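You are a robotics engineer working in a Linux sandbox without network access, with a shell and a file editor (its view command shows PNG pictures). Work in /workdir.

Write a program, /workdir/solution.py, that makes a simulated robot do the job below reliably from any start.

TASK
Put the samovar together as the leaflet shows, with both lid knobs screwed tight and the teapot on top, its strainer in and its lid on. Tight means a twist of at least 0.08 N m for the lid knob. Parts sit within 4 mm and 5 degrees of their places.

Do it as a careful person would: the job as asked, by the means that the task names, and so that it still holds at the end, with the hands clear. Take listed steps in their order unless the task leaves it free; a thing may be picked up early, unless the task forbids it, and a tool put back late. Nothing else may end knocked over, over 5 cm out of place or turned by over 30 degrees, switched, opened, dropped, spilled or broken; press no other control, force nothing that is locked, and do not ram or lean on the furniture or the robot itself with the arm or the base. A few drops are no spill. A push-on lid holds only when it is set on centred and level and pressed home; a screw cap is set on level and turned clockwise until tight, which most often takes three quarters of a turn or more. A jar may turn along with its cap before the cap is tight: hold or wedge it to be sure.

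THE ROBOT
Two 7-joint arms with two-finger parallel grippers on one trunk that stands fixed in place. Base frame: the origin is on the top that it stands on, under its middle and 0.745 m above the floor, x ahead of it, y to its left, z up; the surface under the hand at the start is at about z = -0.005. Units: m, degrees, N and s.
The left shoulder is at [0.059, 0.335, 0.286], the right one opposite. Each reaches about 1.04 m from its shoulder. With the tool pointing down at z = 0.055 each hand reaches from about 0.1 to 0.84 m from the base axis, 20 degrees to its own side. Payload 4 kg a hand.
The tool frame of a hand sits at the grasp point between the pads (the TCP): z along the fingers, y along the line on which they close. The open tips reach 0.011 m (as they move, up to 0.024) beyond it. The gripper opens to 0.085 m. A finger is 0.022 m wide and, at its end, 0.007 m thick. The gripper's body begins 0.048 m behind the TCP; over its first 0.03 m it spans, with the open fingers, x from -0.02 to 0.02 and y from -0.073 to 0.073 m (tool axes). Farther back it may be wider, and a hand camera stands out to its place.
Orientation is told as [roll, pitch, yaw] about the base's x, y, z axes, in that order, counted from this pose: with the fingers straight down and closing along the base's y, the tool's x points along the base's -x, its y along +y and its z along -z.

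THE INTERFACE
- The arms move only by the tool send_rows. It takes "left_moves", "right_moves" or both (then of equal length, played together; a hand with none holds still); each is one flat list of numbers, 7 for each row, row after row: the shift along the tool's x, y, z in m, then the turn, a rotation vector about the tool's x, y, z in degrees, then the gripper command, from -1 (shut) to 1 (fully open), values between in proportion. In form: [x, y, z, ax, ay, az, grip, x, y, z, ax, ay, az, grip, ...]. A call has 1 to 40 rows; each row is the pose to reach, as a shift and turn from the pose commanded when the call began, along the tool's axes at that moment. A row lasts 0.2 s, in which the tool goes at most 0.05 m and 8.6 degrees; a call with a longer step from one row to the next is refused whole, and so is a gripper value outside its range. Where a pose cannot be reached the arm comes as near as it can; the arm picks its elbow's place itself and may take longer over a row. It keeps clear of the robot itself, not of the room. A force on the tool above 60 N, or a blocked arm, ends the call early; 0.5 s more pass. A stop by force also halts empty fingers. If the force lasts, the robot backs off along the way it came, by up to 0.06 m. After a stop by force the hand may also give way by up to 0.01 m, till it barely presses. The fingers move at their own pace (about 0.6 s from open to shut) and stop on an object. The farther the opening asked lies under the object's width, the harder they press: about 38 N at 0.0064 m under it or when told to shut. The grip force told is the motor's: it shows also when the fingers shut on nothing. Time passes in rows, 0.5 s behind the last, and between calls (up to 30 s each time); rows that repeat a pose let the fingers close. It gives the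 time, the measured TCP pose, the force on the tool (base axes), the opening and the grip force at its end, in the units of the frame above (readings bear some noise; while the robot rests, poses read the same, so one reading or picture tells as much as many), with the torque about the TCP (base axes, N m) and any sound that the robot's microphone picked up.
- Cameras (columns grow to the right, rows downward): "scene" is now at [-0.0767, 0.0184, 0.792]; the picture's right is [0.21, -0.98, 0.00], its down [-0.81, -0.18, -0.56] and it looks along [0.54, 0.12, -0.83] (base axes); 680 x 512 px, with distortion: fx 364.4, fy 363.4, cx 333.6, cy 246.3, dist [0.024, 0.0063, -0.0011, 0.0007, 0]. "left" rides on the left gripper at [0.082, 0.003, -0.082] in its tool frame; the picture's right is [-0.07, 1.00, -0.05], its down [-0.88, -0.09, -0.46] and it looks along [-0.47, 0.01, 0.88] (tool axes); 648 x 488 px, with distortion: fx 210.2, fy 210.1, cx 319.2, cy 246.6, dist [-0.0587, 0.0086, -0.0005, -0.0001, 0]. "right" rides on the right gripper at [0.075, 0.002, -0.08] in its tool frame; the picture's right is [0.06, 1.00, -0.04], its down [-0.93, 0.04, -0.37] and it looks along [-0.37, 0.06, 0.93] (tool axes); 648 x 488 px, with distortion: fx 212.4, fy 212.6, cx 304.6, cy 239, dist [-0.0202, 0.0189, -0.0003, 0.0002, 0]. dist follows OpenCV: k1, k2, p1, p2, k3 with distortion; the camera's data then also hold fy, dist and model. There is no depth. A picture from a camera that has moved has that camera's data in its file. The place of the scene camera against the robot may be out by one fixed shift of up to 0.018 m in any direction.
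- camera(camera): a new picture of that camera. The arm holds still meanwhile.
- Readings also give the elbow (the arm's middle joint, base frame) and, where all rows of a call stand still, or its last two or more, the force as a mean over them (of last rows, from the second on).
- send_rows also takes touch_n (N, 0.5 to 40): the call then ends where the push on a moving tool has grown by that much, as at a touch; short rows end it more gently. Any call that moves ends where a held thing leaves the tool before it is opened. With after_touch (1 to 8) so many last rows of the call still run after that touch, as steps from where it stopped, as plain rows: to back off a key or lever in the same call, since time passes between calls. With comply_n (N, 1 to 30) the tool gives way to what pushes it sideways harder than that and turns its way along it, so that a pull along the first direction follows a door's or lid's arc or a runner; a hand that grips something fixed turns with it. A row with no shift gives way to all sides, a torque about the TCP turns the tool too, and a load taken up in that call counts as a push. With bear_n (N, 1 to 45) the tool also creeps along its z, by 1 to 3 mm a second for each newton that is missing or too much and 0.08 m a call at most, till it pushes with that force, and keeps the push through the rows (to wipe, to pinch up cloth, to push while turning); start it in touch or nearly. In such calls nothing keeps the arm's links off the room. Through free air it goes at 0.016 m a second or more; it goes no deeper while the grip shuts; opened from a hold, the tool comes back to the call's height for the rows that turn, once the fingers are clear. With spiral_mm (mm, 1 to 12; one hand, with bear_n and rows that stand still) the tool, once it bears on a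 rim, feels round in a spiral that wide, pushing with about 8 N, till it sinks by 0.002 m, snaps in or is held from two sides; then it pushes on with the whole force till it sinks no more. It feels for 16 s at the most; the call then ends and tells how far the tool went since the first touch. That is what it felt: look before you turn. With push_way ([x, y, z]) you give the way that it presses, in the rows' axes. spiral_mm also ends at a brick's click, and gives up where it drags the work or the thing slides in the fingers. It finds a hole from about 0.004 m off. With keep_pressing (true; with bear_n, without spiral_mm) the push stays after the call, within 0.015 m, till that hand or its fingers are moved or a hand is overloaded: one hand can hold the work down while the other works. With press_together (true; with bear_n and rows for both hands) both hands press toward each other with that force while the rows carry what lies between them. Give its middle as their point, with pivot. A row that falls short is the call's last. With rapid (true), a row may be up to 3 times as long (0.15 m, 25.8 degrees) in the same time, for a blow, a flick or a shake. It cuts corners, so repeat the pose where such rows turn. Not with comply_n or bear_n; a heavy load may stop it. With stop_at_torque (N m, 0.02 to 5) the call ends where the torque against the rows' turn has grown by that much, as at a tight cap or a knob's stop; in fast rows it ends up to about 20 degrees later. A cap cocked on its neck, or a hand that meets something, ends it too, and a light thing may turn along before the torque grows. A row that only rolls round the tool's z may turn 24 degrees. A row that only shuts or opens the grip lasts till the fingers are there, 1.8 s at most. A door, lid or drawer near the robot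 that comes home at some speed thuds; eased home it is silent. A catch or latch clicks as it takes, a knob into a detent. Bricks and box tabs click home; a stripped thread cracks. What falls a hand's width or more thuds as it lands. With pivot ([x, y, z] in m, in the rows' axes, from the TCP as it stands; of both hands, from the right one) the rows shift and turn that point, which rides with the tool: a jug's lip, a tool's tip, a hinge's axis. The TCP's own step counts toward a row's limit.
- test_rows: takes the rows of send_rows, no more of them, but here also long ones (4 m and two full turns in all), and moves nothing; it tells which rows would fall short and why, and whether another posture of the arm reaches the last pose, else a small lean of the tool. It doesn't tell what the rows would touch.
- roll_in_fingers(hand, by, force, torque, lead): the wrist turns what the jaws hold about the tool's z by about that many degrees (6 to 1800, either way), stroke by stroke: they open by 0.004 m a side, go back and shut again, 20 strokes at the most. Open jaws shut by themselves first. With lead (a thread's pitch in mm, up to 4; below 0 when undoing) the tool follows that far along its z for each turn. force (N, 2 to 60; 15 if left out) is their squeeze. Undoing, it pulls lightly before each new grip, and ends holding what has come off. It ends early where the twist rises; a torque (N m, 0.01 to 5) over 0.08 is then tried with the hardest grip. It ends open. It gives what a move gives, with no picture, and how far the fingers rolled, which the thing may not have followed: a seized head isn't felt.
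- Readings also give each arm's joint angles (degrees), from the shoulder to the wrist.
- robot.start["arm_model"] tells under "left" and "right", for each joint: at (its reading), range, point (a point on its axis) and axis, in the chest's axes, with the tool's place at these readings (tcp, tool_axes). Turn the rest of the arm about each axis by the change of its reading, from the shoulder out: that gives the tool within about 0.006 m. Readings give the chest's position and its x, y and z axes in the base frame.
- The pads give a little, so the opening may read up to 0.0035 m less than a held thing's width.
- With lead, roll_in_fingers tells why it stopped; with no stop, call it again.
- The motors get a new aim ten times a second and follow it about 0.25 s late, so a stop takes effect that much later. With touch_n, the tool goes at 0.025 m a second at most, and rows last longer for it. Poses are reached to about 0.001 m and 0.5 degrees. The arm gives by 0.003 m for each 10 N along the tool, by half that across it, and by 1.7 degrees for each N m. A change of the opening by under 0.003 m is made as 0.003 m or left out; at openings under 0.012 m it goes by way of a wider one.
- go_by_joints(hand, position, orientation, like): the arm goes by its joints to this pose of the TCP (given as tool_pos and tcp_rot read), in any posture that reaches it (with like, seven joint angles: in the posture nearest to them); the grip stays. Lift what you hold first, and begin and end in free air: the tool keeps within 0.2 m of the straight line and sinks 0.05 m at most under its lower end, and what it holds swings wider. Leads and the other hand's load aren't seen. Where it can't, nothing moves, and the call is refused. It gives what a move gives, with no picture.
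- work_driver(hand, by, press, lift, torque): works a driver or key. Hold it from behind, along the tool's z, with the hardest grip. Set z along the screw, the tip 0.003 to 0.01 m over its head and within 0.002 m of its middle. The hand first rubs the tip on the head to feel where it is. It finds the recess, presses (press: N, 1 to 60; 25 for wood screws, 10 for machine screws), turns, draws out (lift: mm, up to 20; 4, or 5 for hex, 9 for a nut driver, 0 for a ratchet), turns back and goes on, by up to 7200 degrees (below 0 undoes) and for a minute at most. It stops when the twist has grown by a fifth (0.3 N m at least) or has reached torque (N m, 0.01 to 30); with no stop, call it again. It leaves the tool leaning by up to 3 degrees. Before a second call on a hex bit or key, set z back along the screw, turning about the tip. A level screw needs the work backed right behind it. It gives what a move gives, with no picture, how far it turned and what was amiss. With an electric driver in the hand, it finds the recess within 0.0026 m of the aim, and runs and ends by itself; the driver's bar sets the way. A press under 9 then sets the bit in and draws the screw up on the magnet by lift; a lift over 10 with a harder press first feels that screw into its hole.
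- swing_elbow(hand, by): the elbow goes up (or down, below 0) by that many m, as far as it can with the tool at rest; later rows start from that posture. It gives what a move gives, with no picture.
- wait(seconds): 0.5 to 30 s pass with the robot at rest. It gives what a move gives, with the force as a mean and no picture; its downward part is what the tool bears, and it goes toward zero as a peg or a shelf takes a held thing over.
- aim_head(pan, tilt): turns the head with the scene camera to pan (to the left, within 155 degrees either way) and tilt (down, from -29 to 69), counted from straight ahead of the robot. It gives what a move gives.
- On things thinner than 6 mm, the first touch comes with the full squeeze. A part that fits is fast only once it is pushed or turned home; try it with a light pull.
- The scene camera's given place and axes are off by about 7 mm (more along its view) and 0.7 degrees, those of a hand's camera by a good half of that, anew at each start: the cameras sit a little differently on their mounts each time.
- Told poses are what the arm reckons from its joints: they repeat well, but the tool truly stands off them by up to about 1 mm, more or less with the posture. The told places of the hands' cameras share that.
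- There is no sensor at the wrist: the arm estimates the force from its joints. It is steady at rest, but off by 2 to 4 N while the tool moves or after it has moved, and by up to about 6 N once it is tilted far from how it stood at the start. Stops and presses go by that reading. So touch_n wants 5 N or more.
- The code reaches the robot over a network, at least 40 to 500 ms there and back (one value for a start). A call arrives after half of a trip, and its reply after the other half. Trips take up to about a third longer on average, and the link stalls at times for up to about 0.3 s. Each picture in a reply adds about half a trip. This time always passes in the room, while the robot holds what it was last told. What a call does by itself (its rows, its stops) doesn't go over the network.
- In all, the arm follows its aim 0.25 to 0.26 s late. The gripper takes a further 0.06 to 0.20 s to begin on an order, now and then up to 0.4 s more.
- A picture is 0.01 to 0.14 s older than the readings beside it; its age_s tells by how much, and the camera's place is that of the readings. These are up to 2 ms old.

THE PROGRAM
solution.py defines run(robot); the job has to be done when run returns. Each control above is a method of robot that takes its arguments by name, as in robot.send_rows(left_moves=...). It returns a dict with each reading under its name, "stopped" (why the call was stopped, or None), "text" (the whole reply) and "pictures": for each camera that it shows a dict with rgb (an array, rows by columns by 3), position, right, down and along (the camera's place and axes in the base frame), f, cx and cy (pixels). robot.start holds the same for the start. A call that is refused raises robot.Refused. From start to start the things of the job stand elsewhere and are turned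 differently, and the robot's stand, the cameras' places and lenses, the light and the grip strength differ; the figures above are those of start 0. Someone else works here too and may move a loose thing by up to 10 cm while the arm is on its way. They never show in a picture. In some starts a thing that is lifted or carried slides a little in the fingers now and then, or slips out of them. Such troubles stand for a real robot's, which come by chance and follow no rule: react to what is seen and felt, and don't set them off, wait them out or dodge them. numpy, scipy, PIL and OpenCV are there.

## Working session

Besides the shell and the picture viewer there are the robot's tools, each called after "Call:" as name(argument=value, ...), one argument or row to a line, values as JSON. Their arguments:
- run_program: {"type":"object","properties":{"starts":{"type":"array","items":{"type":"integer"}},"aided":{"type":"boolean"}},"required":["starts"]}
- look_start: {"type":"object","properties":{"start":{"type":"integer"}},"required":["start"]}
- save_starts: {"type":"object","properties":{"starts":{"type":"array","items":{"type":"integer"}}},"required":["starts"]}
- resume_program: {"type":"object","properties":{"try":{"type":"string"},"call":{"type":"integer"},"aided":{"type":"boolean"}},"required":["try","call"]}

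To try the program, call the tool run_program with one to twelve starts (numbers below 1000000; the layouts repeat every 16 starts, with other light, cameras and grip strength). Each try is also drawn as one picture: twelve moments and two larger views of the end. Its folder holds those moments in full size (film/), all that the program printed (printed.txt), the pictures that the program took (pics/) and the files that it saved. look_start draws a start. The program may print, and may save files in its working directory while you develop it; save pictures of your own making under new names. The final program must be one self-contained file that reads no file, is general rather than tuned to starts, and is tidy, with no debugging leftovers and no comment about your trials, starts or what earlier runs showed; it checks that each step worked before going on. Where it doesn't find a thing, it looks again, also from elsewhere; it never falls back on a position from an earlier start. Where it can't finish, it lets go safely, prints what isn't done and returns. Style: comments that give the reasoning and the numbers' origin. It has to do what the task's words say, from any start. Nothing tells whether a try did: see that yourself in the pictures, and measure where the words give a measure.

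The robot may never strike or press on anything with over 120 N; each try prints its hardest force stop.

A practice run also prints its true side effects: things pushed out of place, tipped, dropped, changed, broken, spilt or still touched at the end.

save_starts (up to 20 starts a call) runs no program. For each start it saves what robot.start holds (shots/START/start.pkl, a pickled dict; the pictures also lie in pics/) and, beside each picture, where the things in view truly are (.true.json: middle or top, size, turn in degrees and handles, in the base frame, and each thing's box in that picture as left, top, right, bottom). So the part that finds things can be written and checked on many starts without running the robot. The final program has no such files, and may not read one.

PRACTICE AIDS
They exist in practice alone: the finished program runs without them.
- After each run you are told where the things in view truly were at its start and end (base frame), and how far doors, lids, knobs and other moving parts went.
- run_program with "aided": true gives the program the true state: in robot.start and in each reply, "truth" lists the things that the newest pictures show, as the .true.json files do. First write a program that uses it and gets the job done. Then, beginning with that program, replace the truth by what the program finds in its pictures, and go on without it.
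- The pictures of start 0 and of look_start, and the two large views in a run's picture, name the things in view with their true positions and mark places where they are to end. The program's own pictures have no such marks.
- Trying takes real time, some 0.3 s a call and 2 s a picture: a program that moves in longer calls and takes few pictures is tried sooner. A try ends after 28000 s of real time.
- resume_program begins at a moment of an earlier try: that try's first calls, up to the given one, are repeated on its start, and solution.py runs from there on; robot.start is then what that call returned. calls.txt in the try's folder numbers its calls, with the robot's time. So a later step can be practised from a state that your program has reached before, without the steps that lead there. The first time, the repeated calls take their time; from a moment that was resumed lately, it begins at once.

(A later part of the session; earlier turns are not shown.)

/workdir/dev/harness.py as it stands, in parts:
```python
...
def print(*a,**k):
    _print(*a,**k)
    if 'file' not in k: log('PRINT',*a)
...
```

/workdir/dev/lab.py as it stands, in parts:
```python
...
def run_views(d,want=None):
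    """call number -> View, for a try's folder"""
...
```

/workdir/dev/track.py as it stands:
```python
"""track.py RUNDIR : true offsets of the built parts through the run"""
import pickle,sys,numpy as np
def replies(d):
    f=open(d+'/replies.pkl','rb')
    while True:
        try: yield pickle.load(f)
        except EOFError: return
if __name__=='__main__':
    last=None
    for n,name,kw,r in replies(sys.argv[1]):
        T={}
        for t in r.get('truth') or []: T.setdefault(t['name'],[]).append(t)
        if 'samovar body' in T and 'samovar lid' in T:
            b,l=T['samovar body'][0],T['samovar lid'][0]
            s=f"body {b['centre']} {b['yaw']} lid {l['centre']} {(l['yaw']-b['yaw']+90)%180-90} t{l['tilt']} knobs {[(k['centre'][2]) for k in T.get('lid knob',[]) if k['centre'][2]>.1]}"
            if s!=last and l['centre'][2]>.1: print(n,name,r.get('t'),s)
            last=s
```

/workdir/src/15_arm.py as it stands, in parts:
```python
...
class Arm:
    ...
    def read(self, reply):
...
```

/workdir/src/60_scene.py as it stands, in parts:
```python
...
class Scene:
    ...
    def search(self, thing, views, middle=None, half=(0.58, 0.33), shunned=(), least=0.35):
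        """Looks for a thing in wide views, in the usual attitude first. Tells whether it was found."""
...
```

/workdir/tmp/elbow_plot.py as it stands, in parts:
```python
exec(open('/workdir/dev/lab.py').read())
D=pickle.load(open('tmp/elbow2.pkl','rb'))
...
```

View /workdir/tmp/a.png

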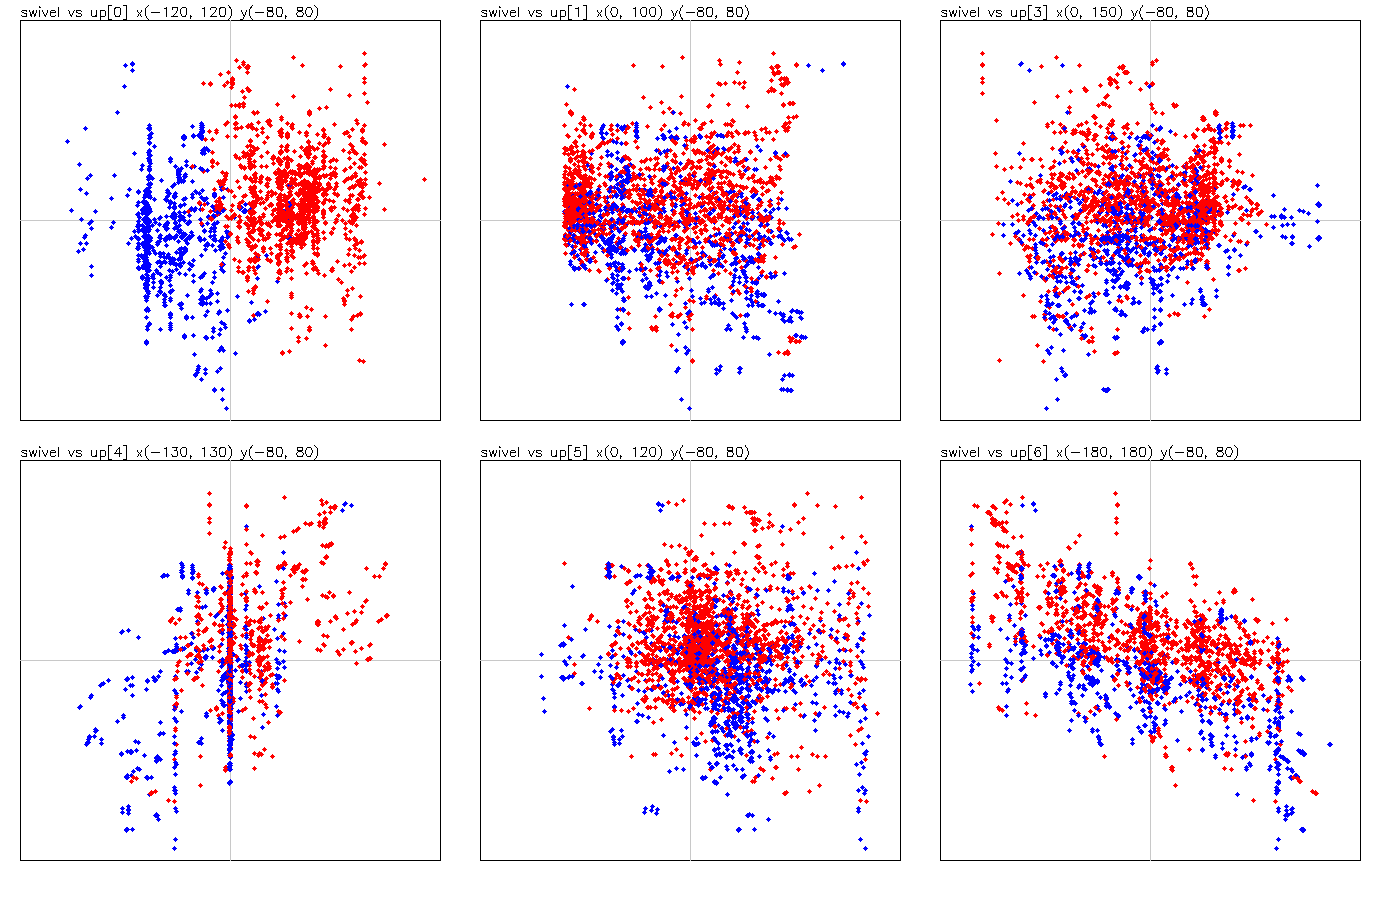

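```bash
cd /workdir && for s in 212 213; do echo "== $s"; awk '!/no hand|recover  ->|== advance/' runs/022_start$s/log.txt | cut -c1-200 | tail -n +2 | head -75; done; echo == 210; awk '$1>=352 && $1<=369' runs/022_start210/log.txt | cut -c1-220
```

```text
== 212
      body err[ 0.3  0.7 -1.2] tilt 0.3/0 yaw -0.4
      leaflet err[ 1.8  0.8 -0.2] tilt 1.4/0 yaw -0.0
      lid err[0.6 0.3 0.4] tilt 0.3/0 yaw -0.1
      teapot err[0.1 0.8 0.5] tilt 0.1/0 yaw -0.2
      crown err[-0.5  0.5 -0.7] tilt 0.5/0
      wooden block err[ 0.7  0.3 -0.6] tilt 0.4/0
      teapot lid err[ 0.4  0.3 -0.3] tilt 0.3/0
      strainer err[-0.7  0.5 -1.7] tilt 0.4/0
      tap handle err[0.3 1.2 1.7] tilt 0.8/0 yaw 0.9
      lid knob err[ 0.3  0.7 -0.1] tilt 90.2/90
      lid knob err[ 0.5  0.6 -0.5] tilt 90.1/90 [35s]
  36  107.0 level body    -> True err[0.1 0.2 0.1] tilt 0.0/0 yaw -0.5 like 0.68 
  36  107.0 study_seat right tap handle ->  base err[ 0.3 -0.1  0.3] tilt 0.0/0 yaw -0.5 
  40  114.2 study right tap handle ->  err[-0.1  0.4  1.7] tilt 0.1/0 yaw -0.2 like 0.78 
  40  114.2 prepare tap handle -> plan(107 right grasp(w0.0385 tilt 0) to [0.493 0.032 0.073] tilt 0) True  
  42  118.0 still_there tap handle True 0.1 mm like 0.86
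  44  121.4 still_there tap handle True 0.1 mm like 0.87
  45  123.2 close_on right tap handle grasp(w0.0385 tilt 0) ->  0.0381 q[ 41  57 -11  59  10  64 -12] F[-1.  -1.1 -0.3] 
  46  123.2 REF right tap handle [[-0.0,-1.0,0.0,0.0008],[-1.0,0.0,0.0,0.0],[0.0,0.0,-1.0,0.06265],[0.0,0.0,0.0,1.0]]
  49  126.3 check_hold right ->  err[-0.1  0.4  1.3] tilt 0.1/0 yaw -0.6 like 0.69 moved [-0.1 -0.  -0. ] [ 0.  -0.  -0.1] 
  49  126.3 still_there body True 0.8 mm like 0.58
  52  131.9 lower right  0.0200 -> 0.0006 off [0.5 0.7] q[ 46  43 -12  76  10  62  -8] F[-0.9  0.2  2.7] 
  58  139.3 level body   -> True err[-1.3 -0.3  0. ] tilt 0.0/0 yaw -0.5 like 0.71 
  58  139.3 pin_askew tap handle True err[-0.  -0.2  1.7] tilt 0.7/0 yaw -0.1 like 0.78
  58  139.3 level tap handle   -> True err[ 0.  -0.2  1. ] tilt 0.0/0 yaw -0.0 like 0.78 
  58  139.3 inspect right tap handle ->  tap:0.9/0.5 
  62  147.4 study right lid ->  err[ 0.3 -0.   0.1] tilt 0.1/0 yaw -0.4 like 0.73 
  62  147.4 prepare lid -> plan(122 right grasp(w0.048 tilt 0) to [ 0.401 -0.049  0.153] tilt 0) True  
  64  151.4 still_there lid True 0.4 mm like 0.67
  66  154.5 still_there lid True 0.3 mm like 0.76
  67  157.4 close_on right lid grasp(w0.048 tilt 0) ->  0.0477 q[ 17  46 -13  92  13  43 -41] F[-1.6  0.5  3. ] 
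  68  157.4 REF right lid [[-0.5,-0.86603,0.0,-9e-05],[-0.86603,0.5,0.0,0.0],[0.0,0.0,-1.0,0.04043],[0.0,0.0,0.0,1.0]]
  71  161.8 check_hold right ->  err[ 0.1  0.  -1.1] tilt 0.0/0 yaw -0.3 like 0.69 moved [-0.  -0.3 -0.1] [ 0.2 -0.1  0.1] 
  74  166.0 lower right  0.0070 -> -0.0001 off [1.  0.6] q[ 52  25 -18  98   9  59  20] F[-0.8 -0.7  0.8] 
  80  173.7 level body   -> True err[-0.3  0.6  0. ] tilt 0.0/0 yaw -0.2 like 0.60 
  80  173.7 level tap handle   -> True err[0.5 0.6 1. ] tilt 0.0/0 yaw -0.7 like 0.75 
  80  173.7 pin_askew lid True err[0.8 0.4 0.3] tilt 0.1/0 yaw 0.4 like 0.66
  80  173.7 level lid   -> True err[0.8 0.3 0. ] tilt 0.0/0 yaw 0.4 like 0.66 
  80  173.7 inspect right lid ->  tap:0.7/-0.4 lid:0.7/-0.4 
  84  186.8 study right lid knob ->  err[-0.4  0.3 -0. ] tilt 90.0/90 like 0.75 
  84  186.8 prepare lid knob -> plan(325 right grasp(w0.025 tilt 90) to [ 0.595 -0.21   0.012] tilt 90) False  [12s]
  86  194.7 still_there lid knob True 0.1 mm like 0.80
  88  198.1 still_there lid knob True 0.2 mm like 0.85
  89  199.6 close_on right lid knob grasp(w0.025 tilt 90) ->  0.0249 q[ 18  69 -27  41  26  74  55] F[-0.2 -1.2  0.2] 
  90  199.6 REF right lid knob [[-0.0,-0.0,1.0,-0.02004],[-1.0,0.0,0.0,0.0],[-0.0,-1.0,-0.0,0.01855],[0.0,0.0,0.0,1.0]]
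  93  203.4 check_hold right ->  err[-0.4  1.4 -0.7] tilt 90.3/90 like 0.88 moved [-0.5  0.1 -0.5] [-0.  -0.1 -0. ] 
  96  207.3 lower right  0.0030 -> 0.0002 off [ 0.1 -0.6] q[ 25  53 -26  82  26  52  36] F[-2.1 -1.9  3.6] 
 102  217.1 study right lid knob ->  err[0.3 0.6 0. ] tilt 90.0/90 like 0.84 
 102  217.1 prepare lid knob -> plan(200 right grasp(w0.025 tilt 60) to [ 0.6   -0.304  0.   ] tilt 0) False  [3s]
 104  223.2 still_there lid knob True 0.9 mm like 0.92
 106  226.4 still_there lid knob True 0.4 mm like 0.91
 107  228.0 close_on right lid knob grasp(w0.025 tilt 60) ->  0.0249 q[  4  68 -13  51  31  87  32] F[ 0.6 -1.7  0.6] 
 108  228.0 REF right lid knob [[-0.0,-0.5,0.86603,-0.01689],[-1.0,0.0,0.0,-0.0],[-0.0,-0.86603,-0.5,0.02932],[0.0,0.0,0.0,1.0]]
 111  233.6 check_hold right ->  err[-0.2  0.   0.1] tilt 0.5/1 like 0.81 moved [-0.1 -0.2 -0.3] [ 0.  -0.1  0.1] 
 114  237.5 lower right  0.0030 -> 0.0003 off [ 0.1 -1.2] q[ 52  83 -54  64   1  74 113] F[-2.1  2.2  0.3] 
 122  251.3 level body    -> True err[-0.4  0.5  0. ] tilt 0.0/0 yaw -0.0 like 0.63 
 122  251.3 level tap handle    -> True err[0.2 0.4 1. ] tilt 0.0/0 yaw -0.1 like 0.80 
 122  251.3 level lid    -> True err[0.5 0.2 0.1] tilt 0.0/0 yaw 0.3 like 0.62 
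 122  251.3 study_seat right lid knob ->  base err[-0.1  0.2 -0. ] tilt 0.0/0 yaw 0.3 
 126  258.8 study right lid knob ->  err[-0.   0.4  1.1] tilt 0.0/0 like 0.86 
 126  258.8 prepare lid knob -> plan(122 right grasp(w0.025 tilt 0) to [ 0.361 -0.002  0.163] tilt 0) True  
 128  261.0 still_there lid knob True 0.5 mm like 0.82
 130  264.2 still_there lid knob True 0.3 mm like 0.84
 131  265.9 close_on right lid knob grasp(w0.025 tilt 0) ->  0.0249 q[  2  48   1  85  -1  46 -88] F[ 0.  -0.5  0.1] 
 134  271.9 close_on right lid knob grasp(w0.025 tilt 0) ->  0.0249 q[ 16  50 -23  86  23  49 -16] F[ 0.5 -0.9  0.1] 
 135  271.9 REF right lid knob [[1.0,-0.0,0.0,0.0],[-0.0,-1.0,0.0,0.0],[0.0,0.0,-1.0,0.03903],[0.0,0.0,0.0,1.0]]
 138  277.4 check_hold right ->  err[-0.  -0.2  0.9] tilt 0.3/0 like 0.62 moved [-0.2 -0.  -0.1] [-0. -0. -0.] 
 141  282.1 ! send_rows stopped in row 7 (right hand): the force on the tool changed by as much as was asked; the commanded pose now lies on the row's line, as far along as t  
 141  282.1 lower right  0.0090 -> 0.0012 off [0.3 0.8] q[ 47  24   0  95   0  61 -54] F[-0.2 -1.6 -0.3] 
 168  353.7 run_down right ->  q[ 41  24   9  96  -4  60 -76] F[-1.2 -0.5  2.1] 
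 169  371.0 ! roll_in_fingers the twist at the wrist rose to the torque asked for  168.0
 172  375.3 screw right ->  q[ 66  25 -27  96  13  61  84] F[-0.6 -1.2  0.3] z 0.2032 
 178  384.0 level body   -> True err[-0.8  0.3  0. ] tilt 0.0/0 yaw -0.2 like 0.66 
 178  384.0 level tap handle   -> True err[0.1 0.2 1. ] tilt 0.0/0 yaw -0.3 like 0.80 
 178  384.0 level lid   -> True err[ 0.4 -0.6  0. ] tilt 0.0/0 yaw -0.5 like 0.68 
== 213
      body err[-0.2  0.4 -1.5] tilt 1.1/0 yaw -0.1
      leaflet err[ 1.  -0.4 -0.5] tilt 0.9/0 yaw -0.2
      lid err[ 0.5  0.5 -0.9] tilt 0.3/0 yaw 1.0
      teapot err[0.1 0.2 1.2] tilt 0.7/0 yaw 0.3
      crown err[-1.1  0.8 -0.8] tilt 0.2/0
      wooden block err[-0.3  0.7 -0.2] tilt 0.3/0
      teapot lid err[ 1.3 -0.7 -1.3] tilt 0.4/0
      strainer err[-1.2  0.  -0.9] tilt 0.5/0
      tap handle err[0.2 0.3 1. ] tilt 0.2/0 yaw -1.4
      lid knob err[ 1.1  0.8 -1.1] tilt 90.0/90
      lid knob err[-0.9  0.  -1.1] tilt 89.9/90 [33s]
  40  125.5 level body    -> True err[ 0.7 -1.5 -0.4] tilt 0.0/0 yaw 0.4 like 0.70 
  40  125.5 study_seat left tap handle ->  base err[ 0.9 -0.6 -1.4] tilt 0.0/0 yaw 0.4 
  44  132.7 study left tap handle ->  err[ 1.5  0.6 -1.3] tilt 0.1/0 yaw -0.5 like 0.77 
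  44  132.7 prepare tap handle -> plan(107 left grasp(w0.0385 tilt 0) to [0.474 0.029 0.076] tilt 0) True  [3s]
  46  137.2 still_there tap handle True 1.6 mm like 0.77
  48  140.5 still_there tap handle True 2.2 mm like 0.77
  49  142.6 close_on left tap handle grasp(w0.0385 tilt 0) ->  0.038 q[-14  39 -17 104  17  40  -2] F[ 0.2  1.1 -1.9] 
  50  142.6 REF left tap handle [[-0.0,-1.0,0.0,0.00043],[-1.0,0.0,0.0,0.0],[0.0,0.0,-1.0,0.06262],[0.0,0.0,0.0,1.0]]
  53  147.6 check_hold left ->  err[-0.9 -0.7 -1.2] tilt 0.3/1 yaw -0.9 like 0.67 moved [-0.7 -0.3 -0.7] [0.  0.  0.1] 
  53  147.6 still_there body True 1.8 mm like 0.56
  56  153.2 lower left  0.0200 -> -0.0002 off [-0.8 -0.2] q[-36  37   0  87   0  56 -83] F[-2.7  2.  -0.7] 
  62  161.2 level body   -> True err[-0.6 -2.  -0.4] tilt 0.0/0 yaw 0.4 like 0.75 
  62  161.2 pin_askew tap handle True err[-1.5 -1.4 -5.4] tilt 1.1/0 yaw 0.6 like 0.61
  62  161.2 inspect left tap handle TROUBLE the tap handle hangs askew like 0.61
  62  161.2 advance tap handle TROUBLE the tap handle hangs askew like 0.61
  62  161.2 PRINT Trouble: the tap handle hangs askew.
  70  181.2 level body    -> True err[-0.8  0.3 -0.3] tilt 0.0/0 yaw 0.1 like 0.65 
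  70  181.2 study_seat right tap handle ->  base err[-0.2  1.8 -0.1] tilt 0.0/0 yaw 0.1 
  74  189.0 pin_askew tap handle True err[0.2 0.4 1.9] tilt 0.9/0 yaw 0.4 like 0.76
  74  189.0 study right tap handle ->  err[0.2 0.4 1.9] tilt 0.9/0 yaw 0.4 like 0.76 
  74  189.0 prepare tap handle -> plan(108 right grasp(w0.0385 tilt 0) to [0.474 0.031 0.077] tilt 0) True  
  76  193.3 still_there tap handle True 0.7 mm like 0.81
  78  196.5 still_there tap handle True 0.5 mm like 0.88
  79  198.9 close_on right tap handle grasp(w0.0385 tilt 0) ->  0.038 q[ 49  41 -14  79   9  61 -14] F[ 0.1 -1.1 -2.1] 
  80  198.9 REF right tap handle [[-0.0,-1.0,0.0,-0.00047],[-1.0,0.0,0.0,0.0],[0.0,0.0,-1.0,0.06151],[0.0,0.0,0.0,1.0]]
  83  201.3 check_hold right ->  err[-0.1 -0.1  2.5] tilt 0.1/1 yaw 0.4 like 0.79 moved [ 0.3 -0.1  0.2] [ 0.1 -0.  -0.1] 
  83  201.3 still_there body True 1.5 mm like 0.56
  86  207.1 ! send_rows stopped in row 12 (right hand): the force on the tool changed by as much as was asked; the commanded pose now lies on the row's line, as far along as   
  86  207.1 lower right  0.0200 -> 0.0011 off [-0. -1.] q[ 49  41 -15  79  10  61 -14] F[ 2.3 -0.8 -0.4] 
  92  214.4 level body   -> True err[ 0.3 -0.2 -0.3] tilt 0.0/0 yaw 0.4 like 0.68 
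  92  214.4 pin_askew tap handle True err[-0.2  1.   2.3] tilt 2.1/0 yaw -1.2 like 0.64
  92  214.4 level tap handle   -> True err[-0.4  1.4  0.7] tilt 0.0/0 yaw -1.6 like 0.60 
  92  214.4 inspect right tap handle ->  tap:1.2/-2.0 
  96  220.7 study right lid ->  err[1.  1.2 0.2] tilt 0.2/0 yaw 0.2 like 0.78 
  96  220.7 prepare lid -> plan(123 right grasp(w0.048 tilt 0) to [ 0.391 -0.06   0.157] tilt 0) True  
  98  223.9 still_there lid True 0.4 mm like 0.74
 100  227.3 still_there lid True 0.5 mm like 0.74
 101  229.5 close_on right lid grasp(w0.048 tilt 0) ->  0.0477 q[ 27  49 -22  85  22  50   5] F[0.4 0.4 0.8] 
 102  229.5 REF right lid [[-0.0,-1.0,0.0,0.0002],[-1.0,0.0,0.0,0.0],[0.0,0.0,-1.0,0.04007],[0.0,0.0,0.0,1.0]]
 105  234.1 check_hold right ->  err[0.8 0.9 1.1] tilt 0.1/0 yaw -0.6 like 0.73 moved [ 0.5 -0.1  0. ] [0.  0.3 0. ] 
 108  238.5 lower right  0.0070 -> 0.0007 off [ 0.3 -0.1] q[ 48  23 -13 100   6  58 -14] F[-0.3 -0.7  2.5] 
 114  246.3 level body   -> True err[ 1.4  1.2 -0.3] tilt 0.0/0 yaw 0.2 like 0.63 
 114  246.3 level tap handle   -> True err[0.3 1.8 0.7] tilt 0.0/0 yaw -0.2 like 0.72 
 114  246.3 pin_askew lid True err[0.7 0.7 0.6] tilt 0.3/0 yaw -1.0 like 0.65
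 114  246.3 level lid   -> True err[ 0.6  0.9 -0.3] tilt 0.0/0 yaw -0.9 like 0.66 
 114  246.3 inspect right lid ->  tap:0.6/-0.5 lid:2.0/-0.2 
 118  261.0 study right lid knob ->  err[0.6 0.7 1.6] tilt 90.1/90 like 0.67 
 118  261.0 prepare lid knob -> plan(322 right grasp(w0.025 tilt 90) to [ 0.623 -0.005  0.016] tilt 90) False  [13s]
 120  272.2 still_there lid knob True 0.4 mm like 0.84
 122  275.6 still_there lid knob True 0.4 mm like 0.76
 123  278.0 close_on right lid knob grasp(w0.025 tilt 90) ->  0.0248 q[ 43  58 -12  63  11  59  -5] F[-1.7 -0.3  1.8] 
 124  278.0 REF right lid knob [[0.0,0.0,-1.0,0.0198],[1.0,-0.0,0.0,0.0],[-0.0,-1.0,-0.0,0.01929],[0.0,0.0,0.0,1.0]]
 127  282.3 check_hold right ->  err[-0.2  0.3  1.5] tilt 90.1/90 like 0.88 moved [-0.2 -0.1 -0.1] [ 0.  0. -0.] 
 130  286.5 ! send_rows stopped in row 4 (right hand): the force on the tool changed by as much as was asked; the commanded pose now lies on the row's line, as far along as t  
 130  286.5 lower right  0.0030 -> 0.0018 off [0.1 0.4] q[ 29  60  -2  58   2  62 -63] F[-0.2 -1.6 -0.2] 
 136  295.5 study right lid knob ->  err[0.8 1.7 1.6] tilt 90.0/90 like 0.77 
 136  295.5 prepare lid knob -> plan(203 right grasp(w0.025 tilt 45) to [ 0.61  -0.211  0.004] tilt 0) False  
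 138  301.4 still_there lid knob True 1.4 mm like 0.80
 140  304.9 still_there lid knob True 0.9 mm like 0.81
 141  306.5 close_on right lid knob grasp(w0.025 tilt 45) ->  0.0248 q[  -7   65   28   79   32   39 -110] F[ 1.4 -1.9 -0.5] 
 142  306.5 REF right lid knob [[0.0,0.70711,-0.70711,0.01404],[1.0,-0.0,0.0,-0.0],[-0.0,-0.70711,-0.70711,0.03322],[0.0,0.0,0.0,1.0]]
 146  315.2 check_hold right ->  err[ 1.9 -0.1  1. ] tilt 0.1/1 like 0.86 moved [-0.9  0.1 -0.5] [-0.  -0.1  0.2] 
 149  319.2 lower right  0.0030 -> 0.0007 off [ 0.4 -0. ] q[-10  51  -1 108  87  43  30] F[ 0.6 -0.5  2.1] 
 159  338.7 level body    -> True err[-0.4  0.3 -0.3] tilt 0.0/0 yaw 0.3 like 0.62 
== 210
 353  874.5 == advance strainer
 357  880.7 level body   -> True err[-0.1  0.1 -0.8] tilt 0.0/0 yaw -0.2 like 0.61 
 357  880.7 level tap handle   -> True err[0.5 0.9 0.2] tilt 0.0/0 yaw 0.8 like 0.65 
 357  880.7 level lid   -> True err[-0.2 -0.  -0.8] tilt 0.0/0 yaw -0.0 like 0.79 
 357  880.7 level lid knob   -> True err[ 0.4  0.3 -0.8] tilt 0.0/0 like 0.93 
 357  880.7 level lid knob   -> True err[ 0.3 -0.1 -0.8] tilt 0.0/0 like 0.79 
 357  880.7 level crown   -> True err[-0.3  0.4 -0.8] tilt 0.0/0 like 0.75 
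 357  880.7 level teapot   -> True err[ 0.5 -0.5 -0.8] tilt 0.0/0 yaw 0.0 like 0.49 
 357  880.7 pin_askew strainer True err[-0.1 -0.6 -0.2] tilt 0.3/0 like 0.74
 357  880.7 level strainer   -> True err[-0.1 -0.7 -0.3] tilt 0.0/0 like 0.74 
 357  880.7 inspect right strainer ->  tap:0.7/1.0 lid:0.5/-1.6 lid:0.2/0.0 lid:0.3/-0.0 cro:0.6/-0.0 tea:0.3/-0.8 str:0.7/0.0 
 357  880.7 == advance teapot lid
 361  891.3 study right teapot lid ->  err[ 0.9 -0.3 -0.3] tilt 25.2/26 like 0.79 
 361  891.3 prepare teapot lid -> plan(74 right grasp(w0.0145 tilt 45) to [ 0.379 -0.006  0.27 ] tilt 0) True  [3s]
 363  897.9 still_there teapot lid True 0.1 mm like 0.88
 365  901.8 still_there teapot lid True 0.5 mm like 0.86
 366  904.1 close_on right teapot lid grasp(w0.0145 tilt 45) ->  0.0148 q[ 57  72  35  42 -23  55 -44] F[-0.9 -0.1 -0.3] 
 367  904.1 REF right teapot lid [[-0.35355,0.61237,0.70711,-0.02085],[0.86603,0.5,0.0,0.0],[-0.35355,0.61237,-0.70711,0.03629],[0.0,0.0,0.0,1.0]]
 368  906.6 ! send_rows stopped in row 4 (right hand): the held thing left the tool; the commanded pose is now the measured one  
 368  906.6 advance teapot lid TROUBLE the right arm stopped: stopped in row 4 (right hand): the held thing left the tool; the commanded pose is now the measured one like -1.00
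 368  906.6 PRINT Trouble: the right arm stopped: stopped in row 4 (right hand): the held thing left the tool; the commanded pose is now the measured one.
 369  907.8 note_fall teapot lid  ->  at [0.3024 0.3985 0.0423] 
 369  907.8 recover  ->   
 369  907.8 == advance teapot lid
```

```bash
cd /workdir && export OMP_NUM_THREADS=1 OPENBLAS_NUM_THREADS=1 && cat > tmp/v.py <<'E'
exec(open('/workdir/dev/lab.py').read())
ims=[]
for s in (210,212,213):
    V=run_views(f'runs/022_start{s}',set(range(10000)) and None) if False else None
    ns=[n for n,name,kw,r in replies(f'runs/022_start{s}') if name=='camera'][-2:]
    V=run_views(f'runs/022_start{s}',set(ns))
    ims.append(np.vstack([np.uint8(V[n].rgb.clip(0,255))[:,:,::-1] for n in ns]))
cv2.imwrite('tmp/a.png',cv2.resize(np.hstack(ims),None,fx=0.8,fy=0.8,interpolation=cv2.INTER_AREA))
E
python3 tmp/v.py
```

```text
(no output)
```

View /workdir/tmp/a.png

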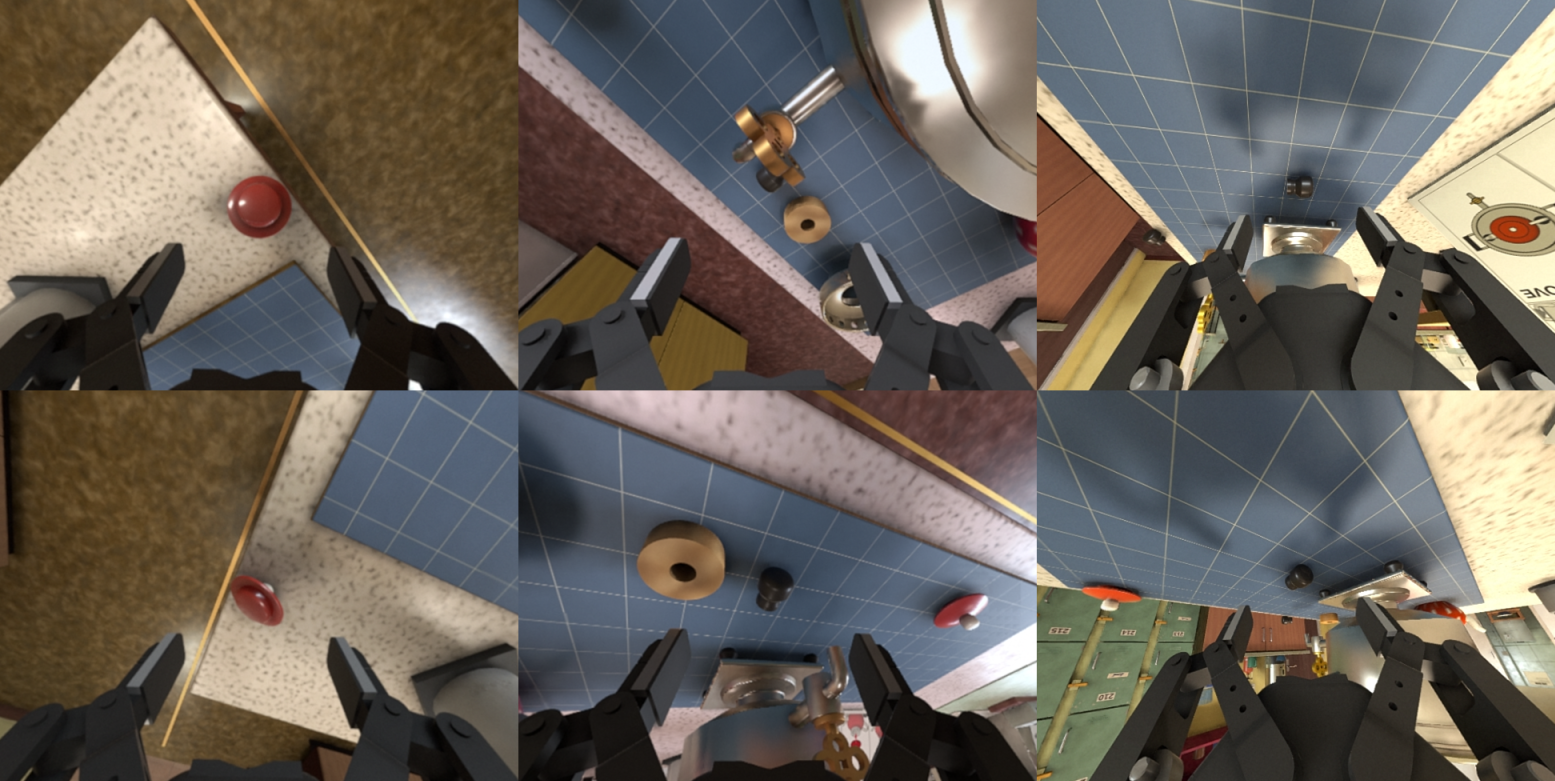

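```bash
cd /workdir && cat > tmp/where.py <<'E'
import sys; sys.path.insert(0,'dev')
from track import replies
d,nm=sys.argv[1],sys.argv[2]; lo,hi=map(int,sys.argv[3:5]); last=None
for n,name,kw,r in replies(d):
    ts=sorted((tuple(t['centre']),t['yaw'],t['tilt']) for t in r.get('truth') or [] if t['name']==nm)
    if ts and ts!=last and lo<=n<=hi:
        h='left' if 'left_moves' in kw else 'right'
        print(n,name,r.get('t'),ts,r.get(h+'_tool_pos'),r.get(h+'_gripper_width'),r.get(h+'_finger_force'),(r.get('stopped') or '')[:60],r.get('heard') or '')
    if ts: last=ts
E
awk '$1>=178 && $1<=200' runs/022_start212/log.txt | grep -v "level\|recover\|== adv" | cut -c1-200 | head -8; python3 tmp/where.py runs/022_start212 "lid knob" 0 60 | head -5;  echo; awk '$1>=159' runs/022_start213/log.txt | grep -v "level\|recover\|== adv\|no hand" | cut -c1-200 | head -50; echo;  python3 tmp/where.py runs/022_start210 "teapot lid" 340 380
```

```text
 178  384.0 pin_askew lid knob True err[-0.3 -0.5  0.3] tilt 0.9/0 like 0.77
 178  384.0 inspect right lid knob ->  tap:1.0/-0.1 lid:1.3/-0.9 lid:0.3/0.0 
 184  399.6 pin_askew lid knob False err[ 57.7 -15.5  -0.5] tilt 90.1/90 like -0.00
 184  399.6 study left lid knob TROUBLE the lid knob is not where it was like 0.16
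 184  399.6 prepare lid knob TROUBLE the lid knob is not where it was like 0.16
 184  399.6 advance lid knob TROUBLE the lid knob is not where it was like 0.16
 184  399.6 PRINT Trouble: the lid knob is not where it was.
 193  414.4 seek lid knob ->  err[-0.5  0.3 -0.4] tilt 90.1/90 like 0.29 
0 start 0.0 [((0.55, 0.073, 0.013), -120.0, 90), ((0.736, -0.207, 0.013), 127.0, 90)] [0.3748, -0.031, 0.3235] 0.0852 0.1  
52 send_rows 131.9 [((0.55, 0.073, 0.013), -120.0, 90), ((0.736, -0.207, 0.013), 126.0, 90)] [0.4927, 0.0315, 0.1365] 0.0381 39.4  
53 send_rows 133.1 [((0.55, 0.073, 0.013), -120.0, 90), ((0.736, -0.207, 0.013), 127.0, 90)] [0.4925, 0.0316, 0.1344] 0.0501 0.0  

      body err[-0.2  0.4 -1.5] tilt 1.1/0 yaw -0.1
      leaflet err[ 1.  -0.4 -0.5] tilt 0.9/0 yaw -0.2
      lid err[ 0.5  0.5 -0.9] tilt 0.3/0 yaw 1.0
      teapot err[0.1 0.2 1.2] tilt 0.7/0 yaw 0.3
      crown err[-1.1  0.8 -0.8] tilt 0.2/0
      wooden block err[-0.3  0.7 -0.2] tilt 0.3/0
      teapot lid err[ 1.3 -0.7 -1.3] tilt 0.4/0
      strainer err[-1.2  0.  -0.9] tilt 0.5/0
      tap handle err[0.2 0.3 1. ] tilt 0.2/0 yaw -1.4
      lid knob err[ 1.1  0.8 -1.1] tilt 90.0/90
      lid knob err[-0.9  0.  -1.1] tilt 89.9/90 [33s]
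 159  338.7 study_seat right lid knob ->  base err[1.4 0.2 0.3] tilt 0.0/0 yaw -0.3 
 163  346.9 study right lid knob ->  err[-0.   0.4  0.5] tilt 0.0/0 like 0.86 
 163  346.9 prepare lid knob -> plan(122 right grasp(w0.025 tilt 0) to [ 0.346 -0.019  0.167] tilt 0) True  
 165  349.1 still_there lid knob True 0.4 mm like 0.93
 167  352.5 still_there lid knob True 0.7 mm like 0.95
 168  354.3 close_on right lid knob grasp(w0.025 tilt 0) ->  0.0248 q[ 24  51 -22  81  22  52  71] F[-0.6  0.3 -0.5] 
 171  360.1 close_on right lid knob grasp(w0.025 tilt 0) ->  0.0248 q[12 50  1 80 -1 49 -2] F[-1.   0.4 -0.7] 
 172  360.1 REF right lid knob [[0.96593,0.25882,0.0,0.0],[0.25882,-0.96593,0.0,0.0],[0.0,0.0,-1.0,0.03817],[0.0,0.0,0.0,1.0]]
 174  363.9 ! send_rows stopped in row 8 (right hand): the held thing left the tool; the commanded pose is now the measured one thud 
 174  363.9 advance lid knob TROUBLE the right arm stopped: stopped in row 8 (right hand): the held thing left the tool; the commanded pose is now the measured one like -1.00
 174  363.9 PRINT Trouble: the right arm stopped: stopped in row 8 (right hand): the held thing left the tool; the commanded pose is now the measured one.
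 175  364.9 note_fall lid knob  ->  at [ 0.4843 -0.0753  0.2117] 
 179  369.5 pin_askew tap handle True err[-0.4  1.1  1.7] tilt 1.7/0 yaw -1.6 like 0.63
 179  369.5 inspect right tap handle ->  tap:1.3/-2.1 lid:1.2/0.3 
 183  375.4 pin_askew lid True err[0.5 0.8 0.3] tilt 0.2/0 yaw -0.4 like 0.62
 183  375.4 inspect right lid ->  tap:1.1/-0.4 lid:1.2/0.2 
 192  387.4 seek lid knob ->  err[ 0.9  1.1 -0.4] tilt 90.0/90 like 0.26 
 196  400.3 study right lid knob ->  err[1.3 1.9 0.5] tilt 90.1/90 like 0.74 
 200  418.5 study right lid knob ->  err[1.4 1.7 1. ] tilt 90.0/90 like 0.69 
 204  436.2 study right lid knob ->  err[1.3 2.2 0.5] tilt 90.1/90 like 0.72 
 208  453.8 study right lid knob ->  err[1.4 2.2 0.3] tilt 90.1/90 like 0.72 
 212  470.6 study right lid knob ->  err[1.4 2.6 0.5] tilt 90.2/90 like 0.70 
 216  487.2 study right lid knob ->  err[1.3 2.1 0.5] tilt 90.1/90 like 0.73 
 220  504.7 study right lid knob ->  err[1.8 1.3 1.5] tilt 90.0/90 like 0.72 
 225  525.7 study right lid knob ->  err[1.2 1.9 1.3] tilt 90.0/90 like 0.55 
 230  546.2 study right lid knob ->  err[1.5 1.6 0.6] tilt 90.1/90 like 0.72 
 234  563.4 study right lid knob ->  err[1.1 2.5 0.1] tilt 90.1/90 like 0.70 
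 238  581.5 study right lid knob ->  err[1.3 1.7 0.7] tilt 90.0/90 like 0.73 
 242  599.6 study right lid knob ->  err[1.  1.7 0.8] tilt 90.0/90 like 0.69 
 246  617.9 study right lid knob ->  err[1.6 1.5 1.3] tilt 90.0/90 like 0.71 
 246  617.9 PRINT Trouble: the lid knob could not be put in its place.
 247  628.7 PRINT Not done: lid knob, lid knob, crown, teapot, strainer, teapot lid.
 247  628.7 END real 1049 s, cpu 236 s

368 send_rows 906.6 [((0.293, 0.484, 0.005), -171.0, 140)] [0.2963, 0.4034, 0.0836] 0.0 27.7 stopped in row 4 (right hand): the held thing left the tool; 
369 send_rows 907.8 [((0.291, 0.485, 0.005), -171.0, 140)] [0.2965, 0.4033, 0.0835] 0.0 27.4  
```

```bash
cd /workdir && grep -B7 -A3 "PRINT Trouble: the body has" runs/022_start217/log.txt | cut -c1-200; echo; grep -B22 -A16 "PRINT Trouble: the tap handle does" runs/022_start218/log.txt | grep -v "! send_rows stopped" | cut -c1-200; echo; grep -B4 -A1 "PRINT Trouble: the strainer" runs/022_start211/log.txt | cut -c1-200; grep "strainer" runs/022_start211/log.txt | grep "pin_askew\|study r\|study l" | cut -c1-200;  python3 tmp/where.py runs/022_start218 "samovar body" 0 100 | cut -c1-170
```

```text
  45  130.1 still_there tap handle True 0.2 mm like 0.78
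  47  133.5 still_there tap handle True 0.1 mm like 0.79
  48  134.8 close_on right tap handle grasp(w0.0385 tilt 0) ->  0.0381 q[ 40  52 -24  75  22  58  60] F[0.1 0.  0.3] 
  49  134.8 REF right tap handle [[-0.0,-1.0,0.0,-0.00015],[-1.0,0.0,0.0,0.0],[0.0,0.0,-1.0,0.06252],[0.0,0.0,0.0,1.0]]
  52  139.7 check_hold right ->  err[0.2 0.  0.8] tilt 0.0/0 yaw 0.0 like 0.55 moved [-0.1 -0.3 -0.2] [ 0.  0. -0.] 
  52  139.7 still_there body False 5.8 mm like 0.56
  52  139.7 advance tap handle TROUBLE the body has shifted like 0.55
  52  139.7 PRINT Trouble: the body has shifted.
  58  151.4 recover  ->   
  58  151.4 == advance tap handle
  64  159.7 level body    -> True err[-1.5 -0.4 -0.2] tilt 0.0/0 yaw 0.1 like 0.63 

  37  112.4 study_seat right tap handle ->  base err[-0.1  0.1 -1. ] tilt 0.0/0 yaw -0.3 
  41  120.2 study right tap handle ->  err[-0.6  0.4  0.2] tilt 0.1/0 yaw 0.1 like 0.80 
  41  120.2 prepare tap handle -> plan(103 right grasp(w0.006 tilt 0) to [0.465 0.001 0.071] tilt 0) True  
  43  123.8 still_there tap handle True 0.8 mm like 0.80
  45  127.1 still_there tap handle True 0.3 mm like 0.83
  46  128.7 close_on right tap handle grasp(w0.006 tilt 0) ->  0.006 q[ 35  56  17  65 -16  62   0] F[-0.3 -1.4  0.8] 
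  47  128.7 REF right tap handle [[1.0,-0.0,0.0,0.00073],[-0.0,-1.0,0.0,0.0],[0.0,0.0,-1.0,0.06699],[0.0,0.0,0.0,1.0]]
  50  133.6 check_hold right ->  err[-0.1  0.6  4. ] tilt 0.4/1 yaw 0.0 like 0.60 moved [ 0.5 -0.1  0.3] [ 0.   0.2 -0. ] 
  50  133.6 still_there body True 0.6 mm like 0.68
  53  138.5 lower right  0.0200 -> 0.0077 off [ 0.8 -0.5] q[42 37 -4 85  2 58 78] F[ 1.8 -2.   0.3] 
  56  143.5 lower right  0.0200 -> 0.0078 off [-0.9  0. ] q[41 38 -4 84  3 59 77] F[ 0.2 -1.1  1.6] 
  59  148.5 lower right  0.0200 -> 0.0077 off [0.3 0.3] q[42 37 -4 84  3 59 77] F[ 0.2 -2.6  0.5] 
  62  153.8 lower right  0.0200 -> 0.0079 off [0.5 0.6] q[42 37 -4 85  3 58 77] F[ 2.  -2.2 -0.5] 
  65  159.0 lower right  0.0200 -> 0.0078 off [-0.4  1.5] q[41 37 -4 85  4 58 76] F[ 1.1  1.6 -0.1] 
  68  163.6 lower right  0.0200 -> 0.0121 off [-1.   0.5] q[41 37 -4 84  3 60 77] F[ 0.2  3.3 -0.1] 
  68  163.6 advance tap handle TROUBLE the tap handle does not go down to its seat like -1.00
  68  163.6 PRINT Trouble: the tap handle does not go down to its seat.
  74  175.1 recover  ->   
  74  175.1 == advance tap handle
  81  186.6 level body    -> True err[-1.  -0.4  0. ] tilt 0.0/0 yaw -0.3 like 0.69 
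  81  186.6 study_seat right tap handle ->  base err[-0.4 -0.1 -0.6] tilt 0.0/0 yaw -0.3 
  85  193.7 study right tap handle ->  err[-1.1  0.   0.4] tilt 0.1/0 yaw 0.2 like 0.82 
  85  193.7 prepare tap handle -> plan(103 right grasp(w0.006 tilt 0) to [0.464 0.001 0.071] tilt 0) True  [3s]
  87  197.7 still_there tap handle True 0.6 mm like 0.82
  89  200.8 still_there tap handle True 0.2 mm like 0.84
  90  202.3 close_on right tap handle grasp(w0.006 tilt 0) ->  0.006 q[ 36  55  15  66 -14  61  -1] F[ 1.1 -0.1  0.7] 
  91  202.3 REF right tap handle [[1.0,-0.0,0.0,0.0009],[-0.0,-1.0,0.0,0.0],[0.0,0.0,-1.0,0.0668],[0.0,0.0,0.0,1.0]]
  94  207.2 check_hold right ->  err[-0.4  0.6  0.7] tilt 0.2/0 yaw 0.0 like 0.65 moved [-0.2 -0.1 -0.1] [ 0.  -0.1 -0. ] 
  94  207.2 still_there body True 0.6 mm like 0.69
  97  212.7 lower right  0.0200 -> 0.0004 off [0.1 0.5] q[42 38 -4 85  3 57 77] F[-0.8 -0.1  3. ] 
  99  215.6 == advance tap handle
 103  221.8 level body   -> True err[-0.4 -0.2  0. ] tilt 0.0/0 yaw -0.2 like 0.65 

 349  765.8 level teapot   -> True err[ 1.1 -0.6  0.2] tilt 0.0/0 yaw 0.1 like 0.53 
 349  765.8 pin_askew strainer True err[ 2.3 -1.3 -0. ] tilt 6.8/0 like 0.72
 349  765.8 inspect left strainer TROUBLE the strainer hangs askew like 0.72
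 349  765.8 advance strainer TROUBLE the strainer hangs askew like 0.72
 349  765.8 PRINT Trouble: the strainer hangs askew.
 349  765.8 recover  ->   
 331  733.5 study left strainer ->  err[ 0.7  0.3 -0.3] tilt 0.1/0 like 0.76 
 349  765.8 pin_askew strainer True err[ 2.3 -1.3 -0. ] tilt 6.8/0 like 0.72
 371  802.6 pin_askew strainer True err[ 2.7 -0.8 -0.3] tilt 7.0/0 like 0.74
0 start 0.0 [((0.409, -0.064, 0.079), 140.0, 0)] [0.4353, -0.1481, 0.2977] 0.0853 0.0  
63 send_rows 155.6 [((0.409, -0.063, 0.079), 140.0, 0)] [0.4622, 0.0025, 0.1606] 0.006 34.5  
66 send_rows 160.7 [((0.409, -0.064, 0.079), 140.0, 0)] [0.463, 0.0009, 0.1606] 0.006 34.8  
```

```bash
cd /workdir && export OMP_NUM_THREADS=1 OPENBLAS_NUM_THREADS=1 && cat dev/slides.py; python3 dev/slides.py runs/022_start* | cut -c1-230 | head -70
```

```text
"""True movement of held things in the fingers."""
exec(open('/workdir/dev/lab.py').read())
import re
def carries(d):
    L=open(d+'/log.txt').read().splitlines(); out=[]; c=None
    for l in L:
        m=re.match(r'\s*(\d+)\s+[\d.]+ close_on (\w+) (.*) grasp\(w([\d.]+) tilt (\d+)',l)
        if m: c=(int(m[1]),m[2],m[3],int(m[5]))
        m=re.match(r'\s*(\d+)\s+[\d.]+ check_hold',l)
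        if m and c: out.append((*c,int(m[1])))
    return out
if __name__=='__main__':
  for d in sys.argv[1:]:
    R={n:r for n,name,kw,r in replies(d) if 'left_tool_pos' in r}
    for n0,arm,name,tilt,n1 in carries(d):
        row=[];p0=None
        for n in range(n0,n1+3):
            if n not in R: continue
            T=tool_of(R[n],arm); ts=[t for t in R[n].get('truth') or [] if t['name']==NAMES.get(name,name)]
            if not ts: continue
            t=min(ts,key=lambda t:math.dist(t['centre'],T[:3,3])); p=carry(inverse(T),t['centre'])
            if p0 is None: p0=p
            else: row.append((n-n1,(p-p0)*1000,t['tilt']))
        if row and max(np.abs(r[1]).max() for r in row)>1.7: print(d[5:],name,tilt,' '.join(f'{k}:{p.round().astype(int)}t{t}' for k,p,t in row))
022_start210 lid knob 90 -2:[0 0 0]t109 -1:[ 0 -1 -6]t88 1:[ 0  0 -5]t88 2:[ 0  0 -6]t88
022_start213 lid knob 45 -3:[1 0 0]t90 -2:[1 2 0]t28 -1:[ 2  3 -1]t0 1:[ 1  3 -1]t1 2:[ 1  3 -1]t1
022_start214 lid knob 0 -2:[ 1 -1  0]t11 -1:[2 0 1]t8 1:[1 0 0]t4 2:[1 0 0]t4
022_start218 tap handle 0 -2:[0 0 0]t0 -1:[ 1 -1  4]t1 1:[ 0 -1  8]t2 2:[ 0 -1  8]t2
022_start218 lid knob 60 -3:[0 0 0]t90 -2:[1 0 0]t8 -1:[-1  0 -2]t0 1:[-1  0 -2]t0 2:[-1  0 -2]t0
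022_start221 lid knob 105 -2:[ 0  0 -1]t90 -1:[ 1  0 -2]t88 1:[ 0  0 -2]t88 2:[ 1  0 -2]t88
022_start222 lid knob 120 -2:[ 0 -1  0]t90 -1:[-1  0 -3]t87 1:[-1  0 -2]t87 2:[-2 -1 -2]t87
022_start223 teapot lid 0 -2:[0 0 0]t0 -1:[1 0 5]t0 1:[ 0 -1  4]t1 2:[ 0 -1  5]t1
```

```bash
cd /workdir && grep -h "check_hold" runs/022_start*/log.txt | awk '{print}' | python3 -c "
import sys,re,numpy as np
for l in sys.stdin:
    m=re.search(r'err\[(.*?)\].*like ([\d.-]+) moved \[(.*?)\] \[(.*?)\]',l)
    if not m: print(l.strip()); continue
    e,mv=[np.array(x.split(),float) for x in (m[1],m[3])]
    if np.abs(e).max()>1.9 or np.abs(mv).max()>1.2 or float(m[2])<0.5: print(l.strip())
"; grep -c check_hold runs/022_start*/log.txt | tr '\n' ' '; grep -A5 "REF.*teapot lid" runs/022_start223/log.txt | cut -c1-200; grep -B6 -A3 "PRINT.*met something" runs/022_start218/log.txt | cut -c1-200
```

```text
99  260.3 check_hold left ->  err[ 0.3 -0.1 -0.5] tilt 89.5/88 like 0.90 moved [-0.3 -1.  -5.2] [ 0.1 -0.5 -0.7]
217  551.8 check_hold left ->  err[ 0.6 -4.2 -1.7] tilt 1.6/0 like 0.89 moved [-1.7  0.2  3.3] [ 0.   1.6 -0.1]
83  201.3 check_hold right ->  err[-0.1 -0.1  2.5] tilt 0.1/1 yaw 0.4 like 0.79 moved [ 0.3 -0.1  0.2] [ 0.1 -0.  -0.1]
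279  671.6 check_hold left ->  err[-0.4 -0.7  0.3] tilt 0.3/9 like 0.33 moved [-0.4  0.3 -0.3] [-0. -0. -0.]
123  250.8 check_hold right ->  err[-1.8 -5.4  2. ] tilt 3.2/1 like 0.86 moved [ 2.3  0.2 -5.2] [-0.1  3.2  0.3]
206  434.1 check_hold right ->  err[-1.5 -4.7  2.4] tilt 4.9/1 like 0.77 moved [ 2.2  0.1 -5.6] [-0.1  4.8  0.3]
50  133.6 check_hold right ->  err[-0.1  0.6  4. ] tilt 0.4/1 yaw 0.0 like 0.60 moved [ 0.5 -0.1  0.3] [ 0.   0.2 -0. ]
382  774.3 check_hold right ->  err[ 1.  -0.2  0.1] tilt 0.2/0 yaw -0.0 like 0.48 moved [ 0.1 -0.1 -0. ] [0.  0.2 0. ]
100  239.8 check_hold left ->  err[-0.2 -1.  -2.7] tilt 90.2/87 like 0.68 moved [-0.4  0.  -0.1] [0.  0.2 0.3]
285  647.6 check_hold left ->  err[ 4.1 -3.4  5. ] tilt 13.3/4 like 0.41 moved [ 5.6  0.3 -4.4] [-0.2 13.2  0.2]
396  840.8 check_hold right ->  err[-0.4 -0.2  0.4] tilt 1.3/0 like 0.64 moved [ 0.3 -0.1  5.1] [ 0.4 -1.1  0. ]
runs/022_start208/log.txt:12 runs/022_start210/log.txt:11 runs/022_start211/log.txt:13 runs/022_start212/log.txt:5 runs/022_start213/log.txt:5 runs/022_start214/log.txt:7 runs/022_start215/log.txt:0 runs/022_start217/log.txt:11 runs/022_start218/log.txt:14 runs/022_start221/log.txt:12 runs/022_start222/log.txt:8 runs/022_start223/log.txt:11  393  835.4 REF right teapot lid [[0.25882,0.96593,0.0,9e-05],[0.96593,-0.25882,0.0,0.0],[0.0,0.0,-1.0,0.04362],[0.0,0.0,0.0,1.0]]
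 396  840.8 check_hold right ->  err[-0.4 -0.2  0.4] tilt 1.3/0 like 0.64 moved [ 0.3 -0.1  5.1] [ 0.4 -1.1  0. ] 
 399  844.8 lower right  0.0070 -> 0.0011 off [0.3 0.1] q[42 14 -7 87  1 79  1] F[ 0.2 -1.3  3.3] 
 401  848.2 == advance teapot lid
 405  853.1 level body   -> True err[-0.4 -0.2 -0.8] tilt 0.0/0 yaw -0.1 like 0.56 
 405  853.1 level tap handle   -> True err[-0.1 -0.3  0.2] tilt 0.0/0 yaw 0.5 like 0.68 
 250  519.0 still_there lid knob True 0.5 mm like 0.94
 251  520.5 close_on right lid knob grasp(w0.025 tilt 60) ->  0.0247 q[-8 64  4 60 14 81 33] F[ 1.  -0.6  3.1] 
 252  520.5 REF right lid knob [[-0.0,-0.5,0.86603,-0.01724],[-1.0,0.0,0.0,-0.0],[-0.0,-0.86603,-0.5,0.0293],[0.0,0.0,0.0,1.0]]
 256  528.1 check_hold right ->  err[-1.   0.2 -1.4] tilt 0.6/0 like 0.90 moved [ 0.  -0.  -0.1] [ 0. -0.  0.] 
 259  532.1 lower right  0.0030 -> 0.0054 off [ 2.3 -1. ] q[ -19   85   54   59    3   62 -108] F[ 1.5 -1.1  1.1] 
 259  532.1 advance lid knob TROUBLE the lid knob met something over the board like -1.00
 259  532.1 PRINT Trouble: the lid knob met something over the board.
 266  546.6 recover  ->   
 266  546.6 == advance lid knob
 270  552.6 study right lid knob ->  err[-0.  1.  0.] tilt 90.0/90 like 0.81 
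```

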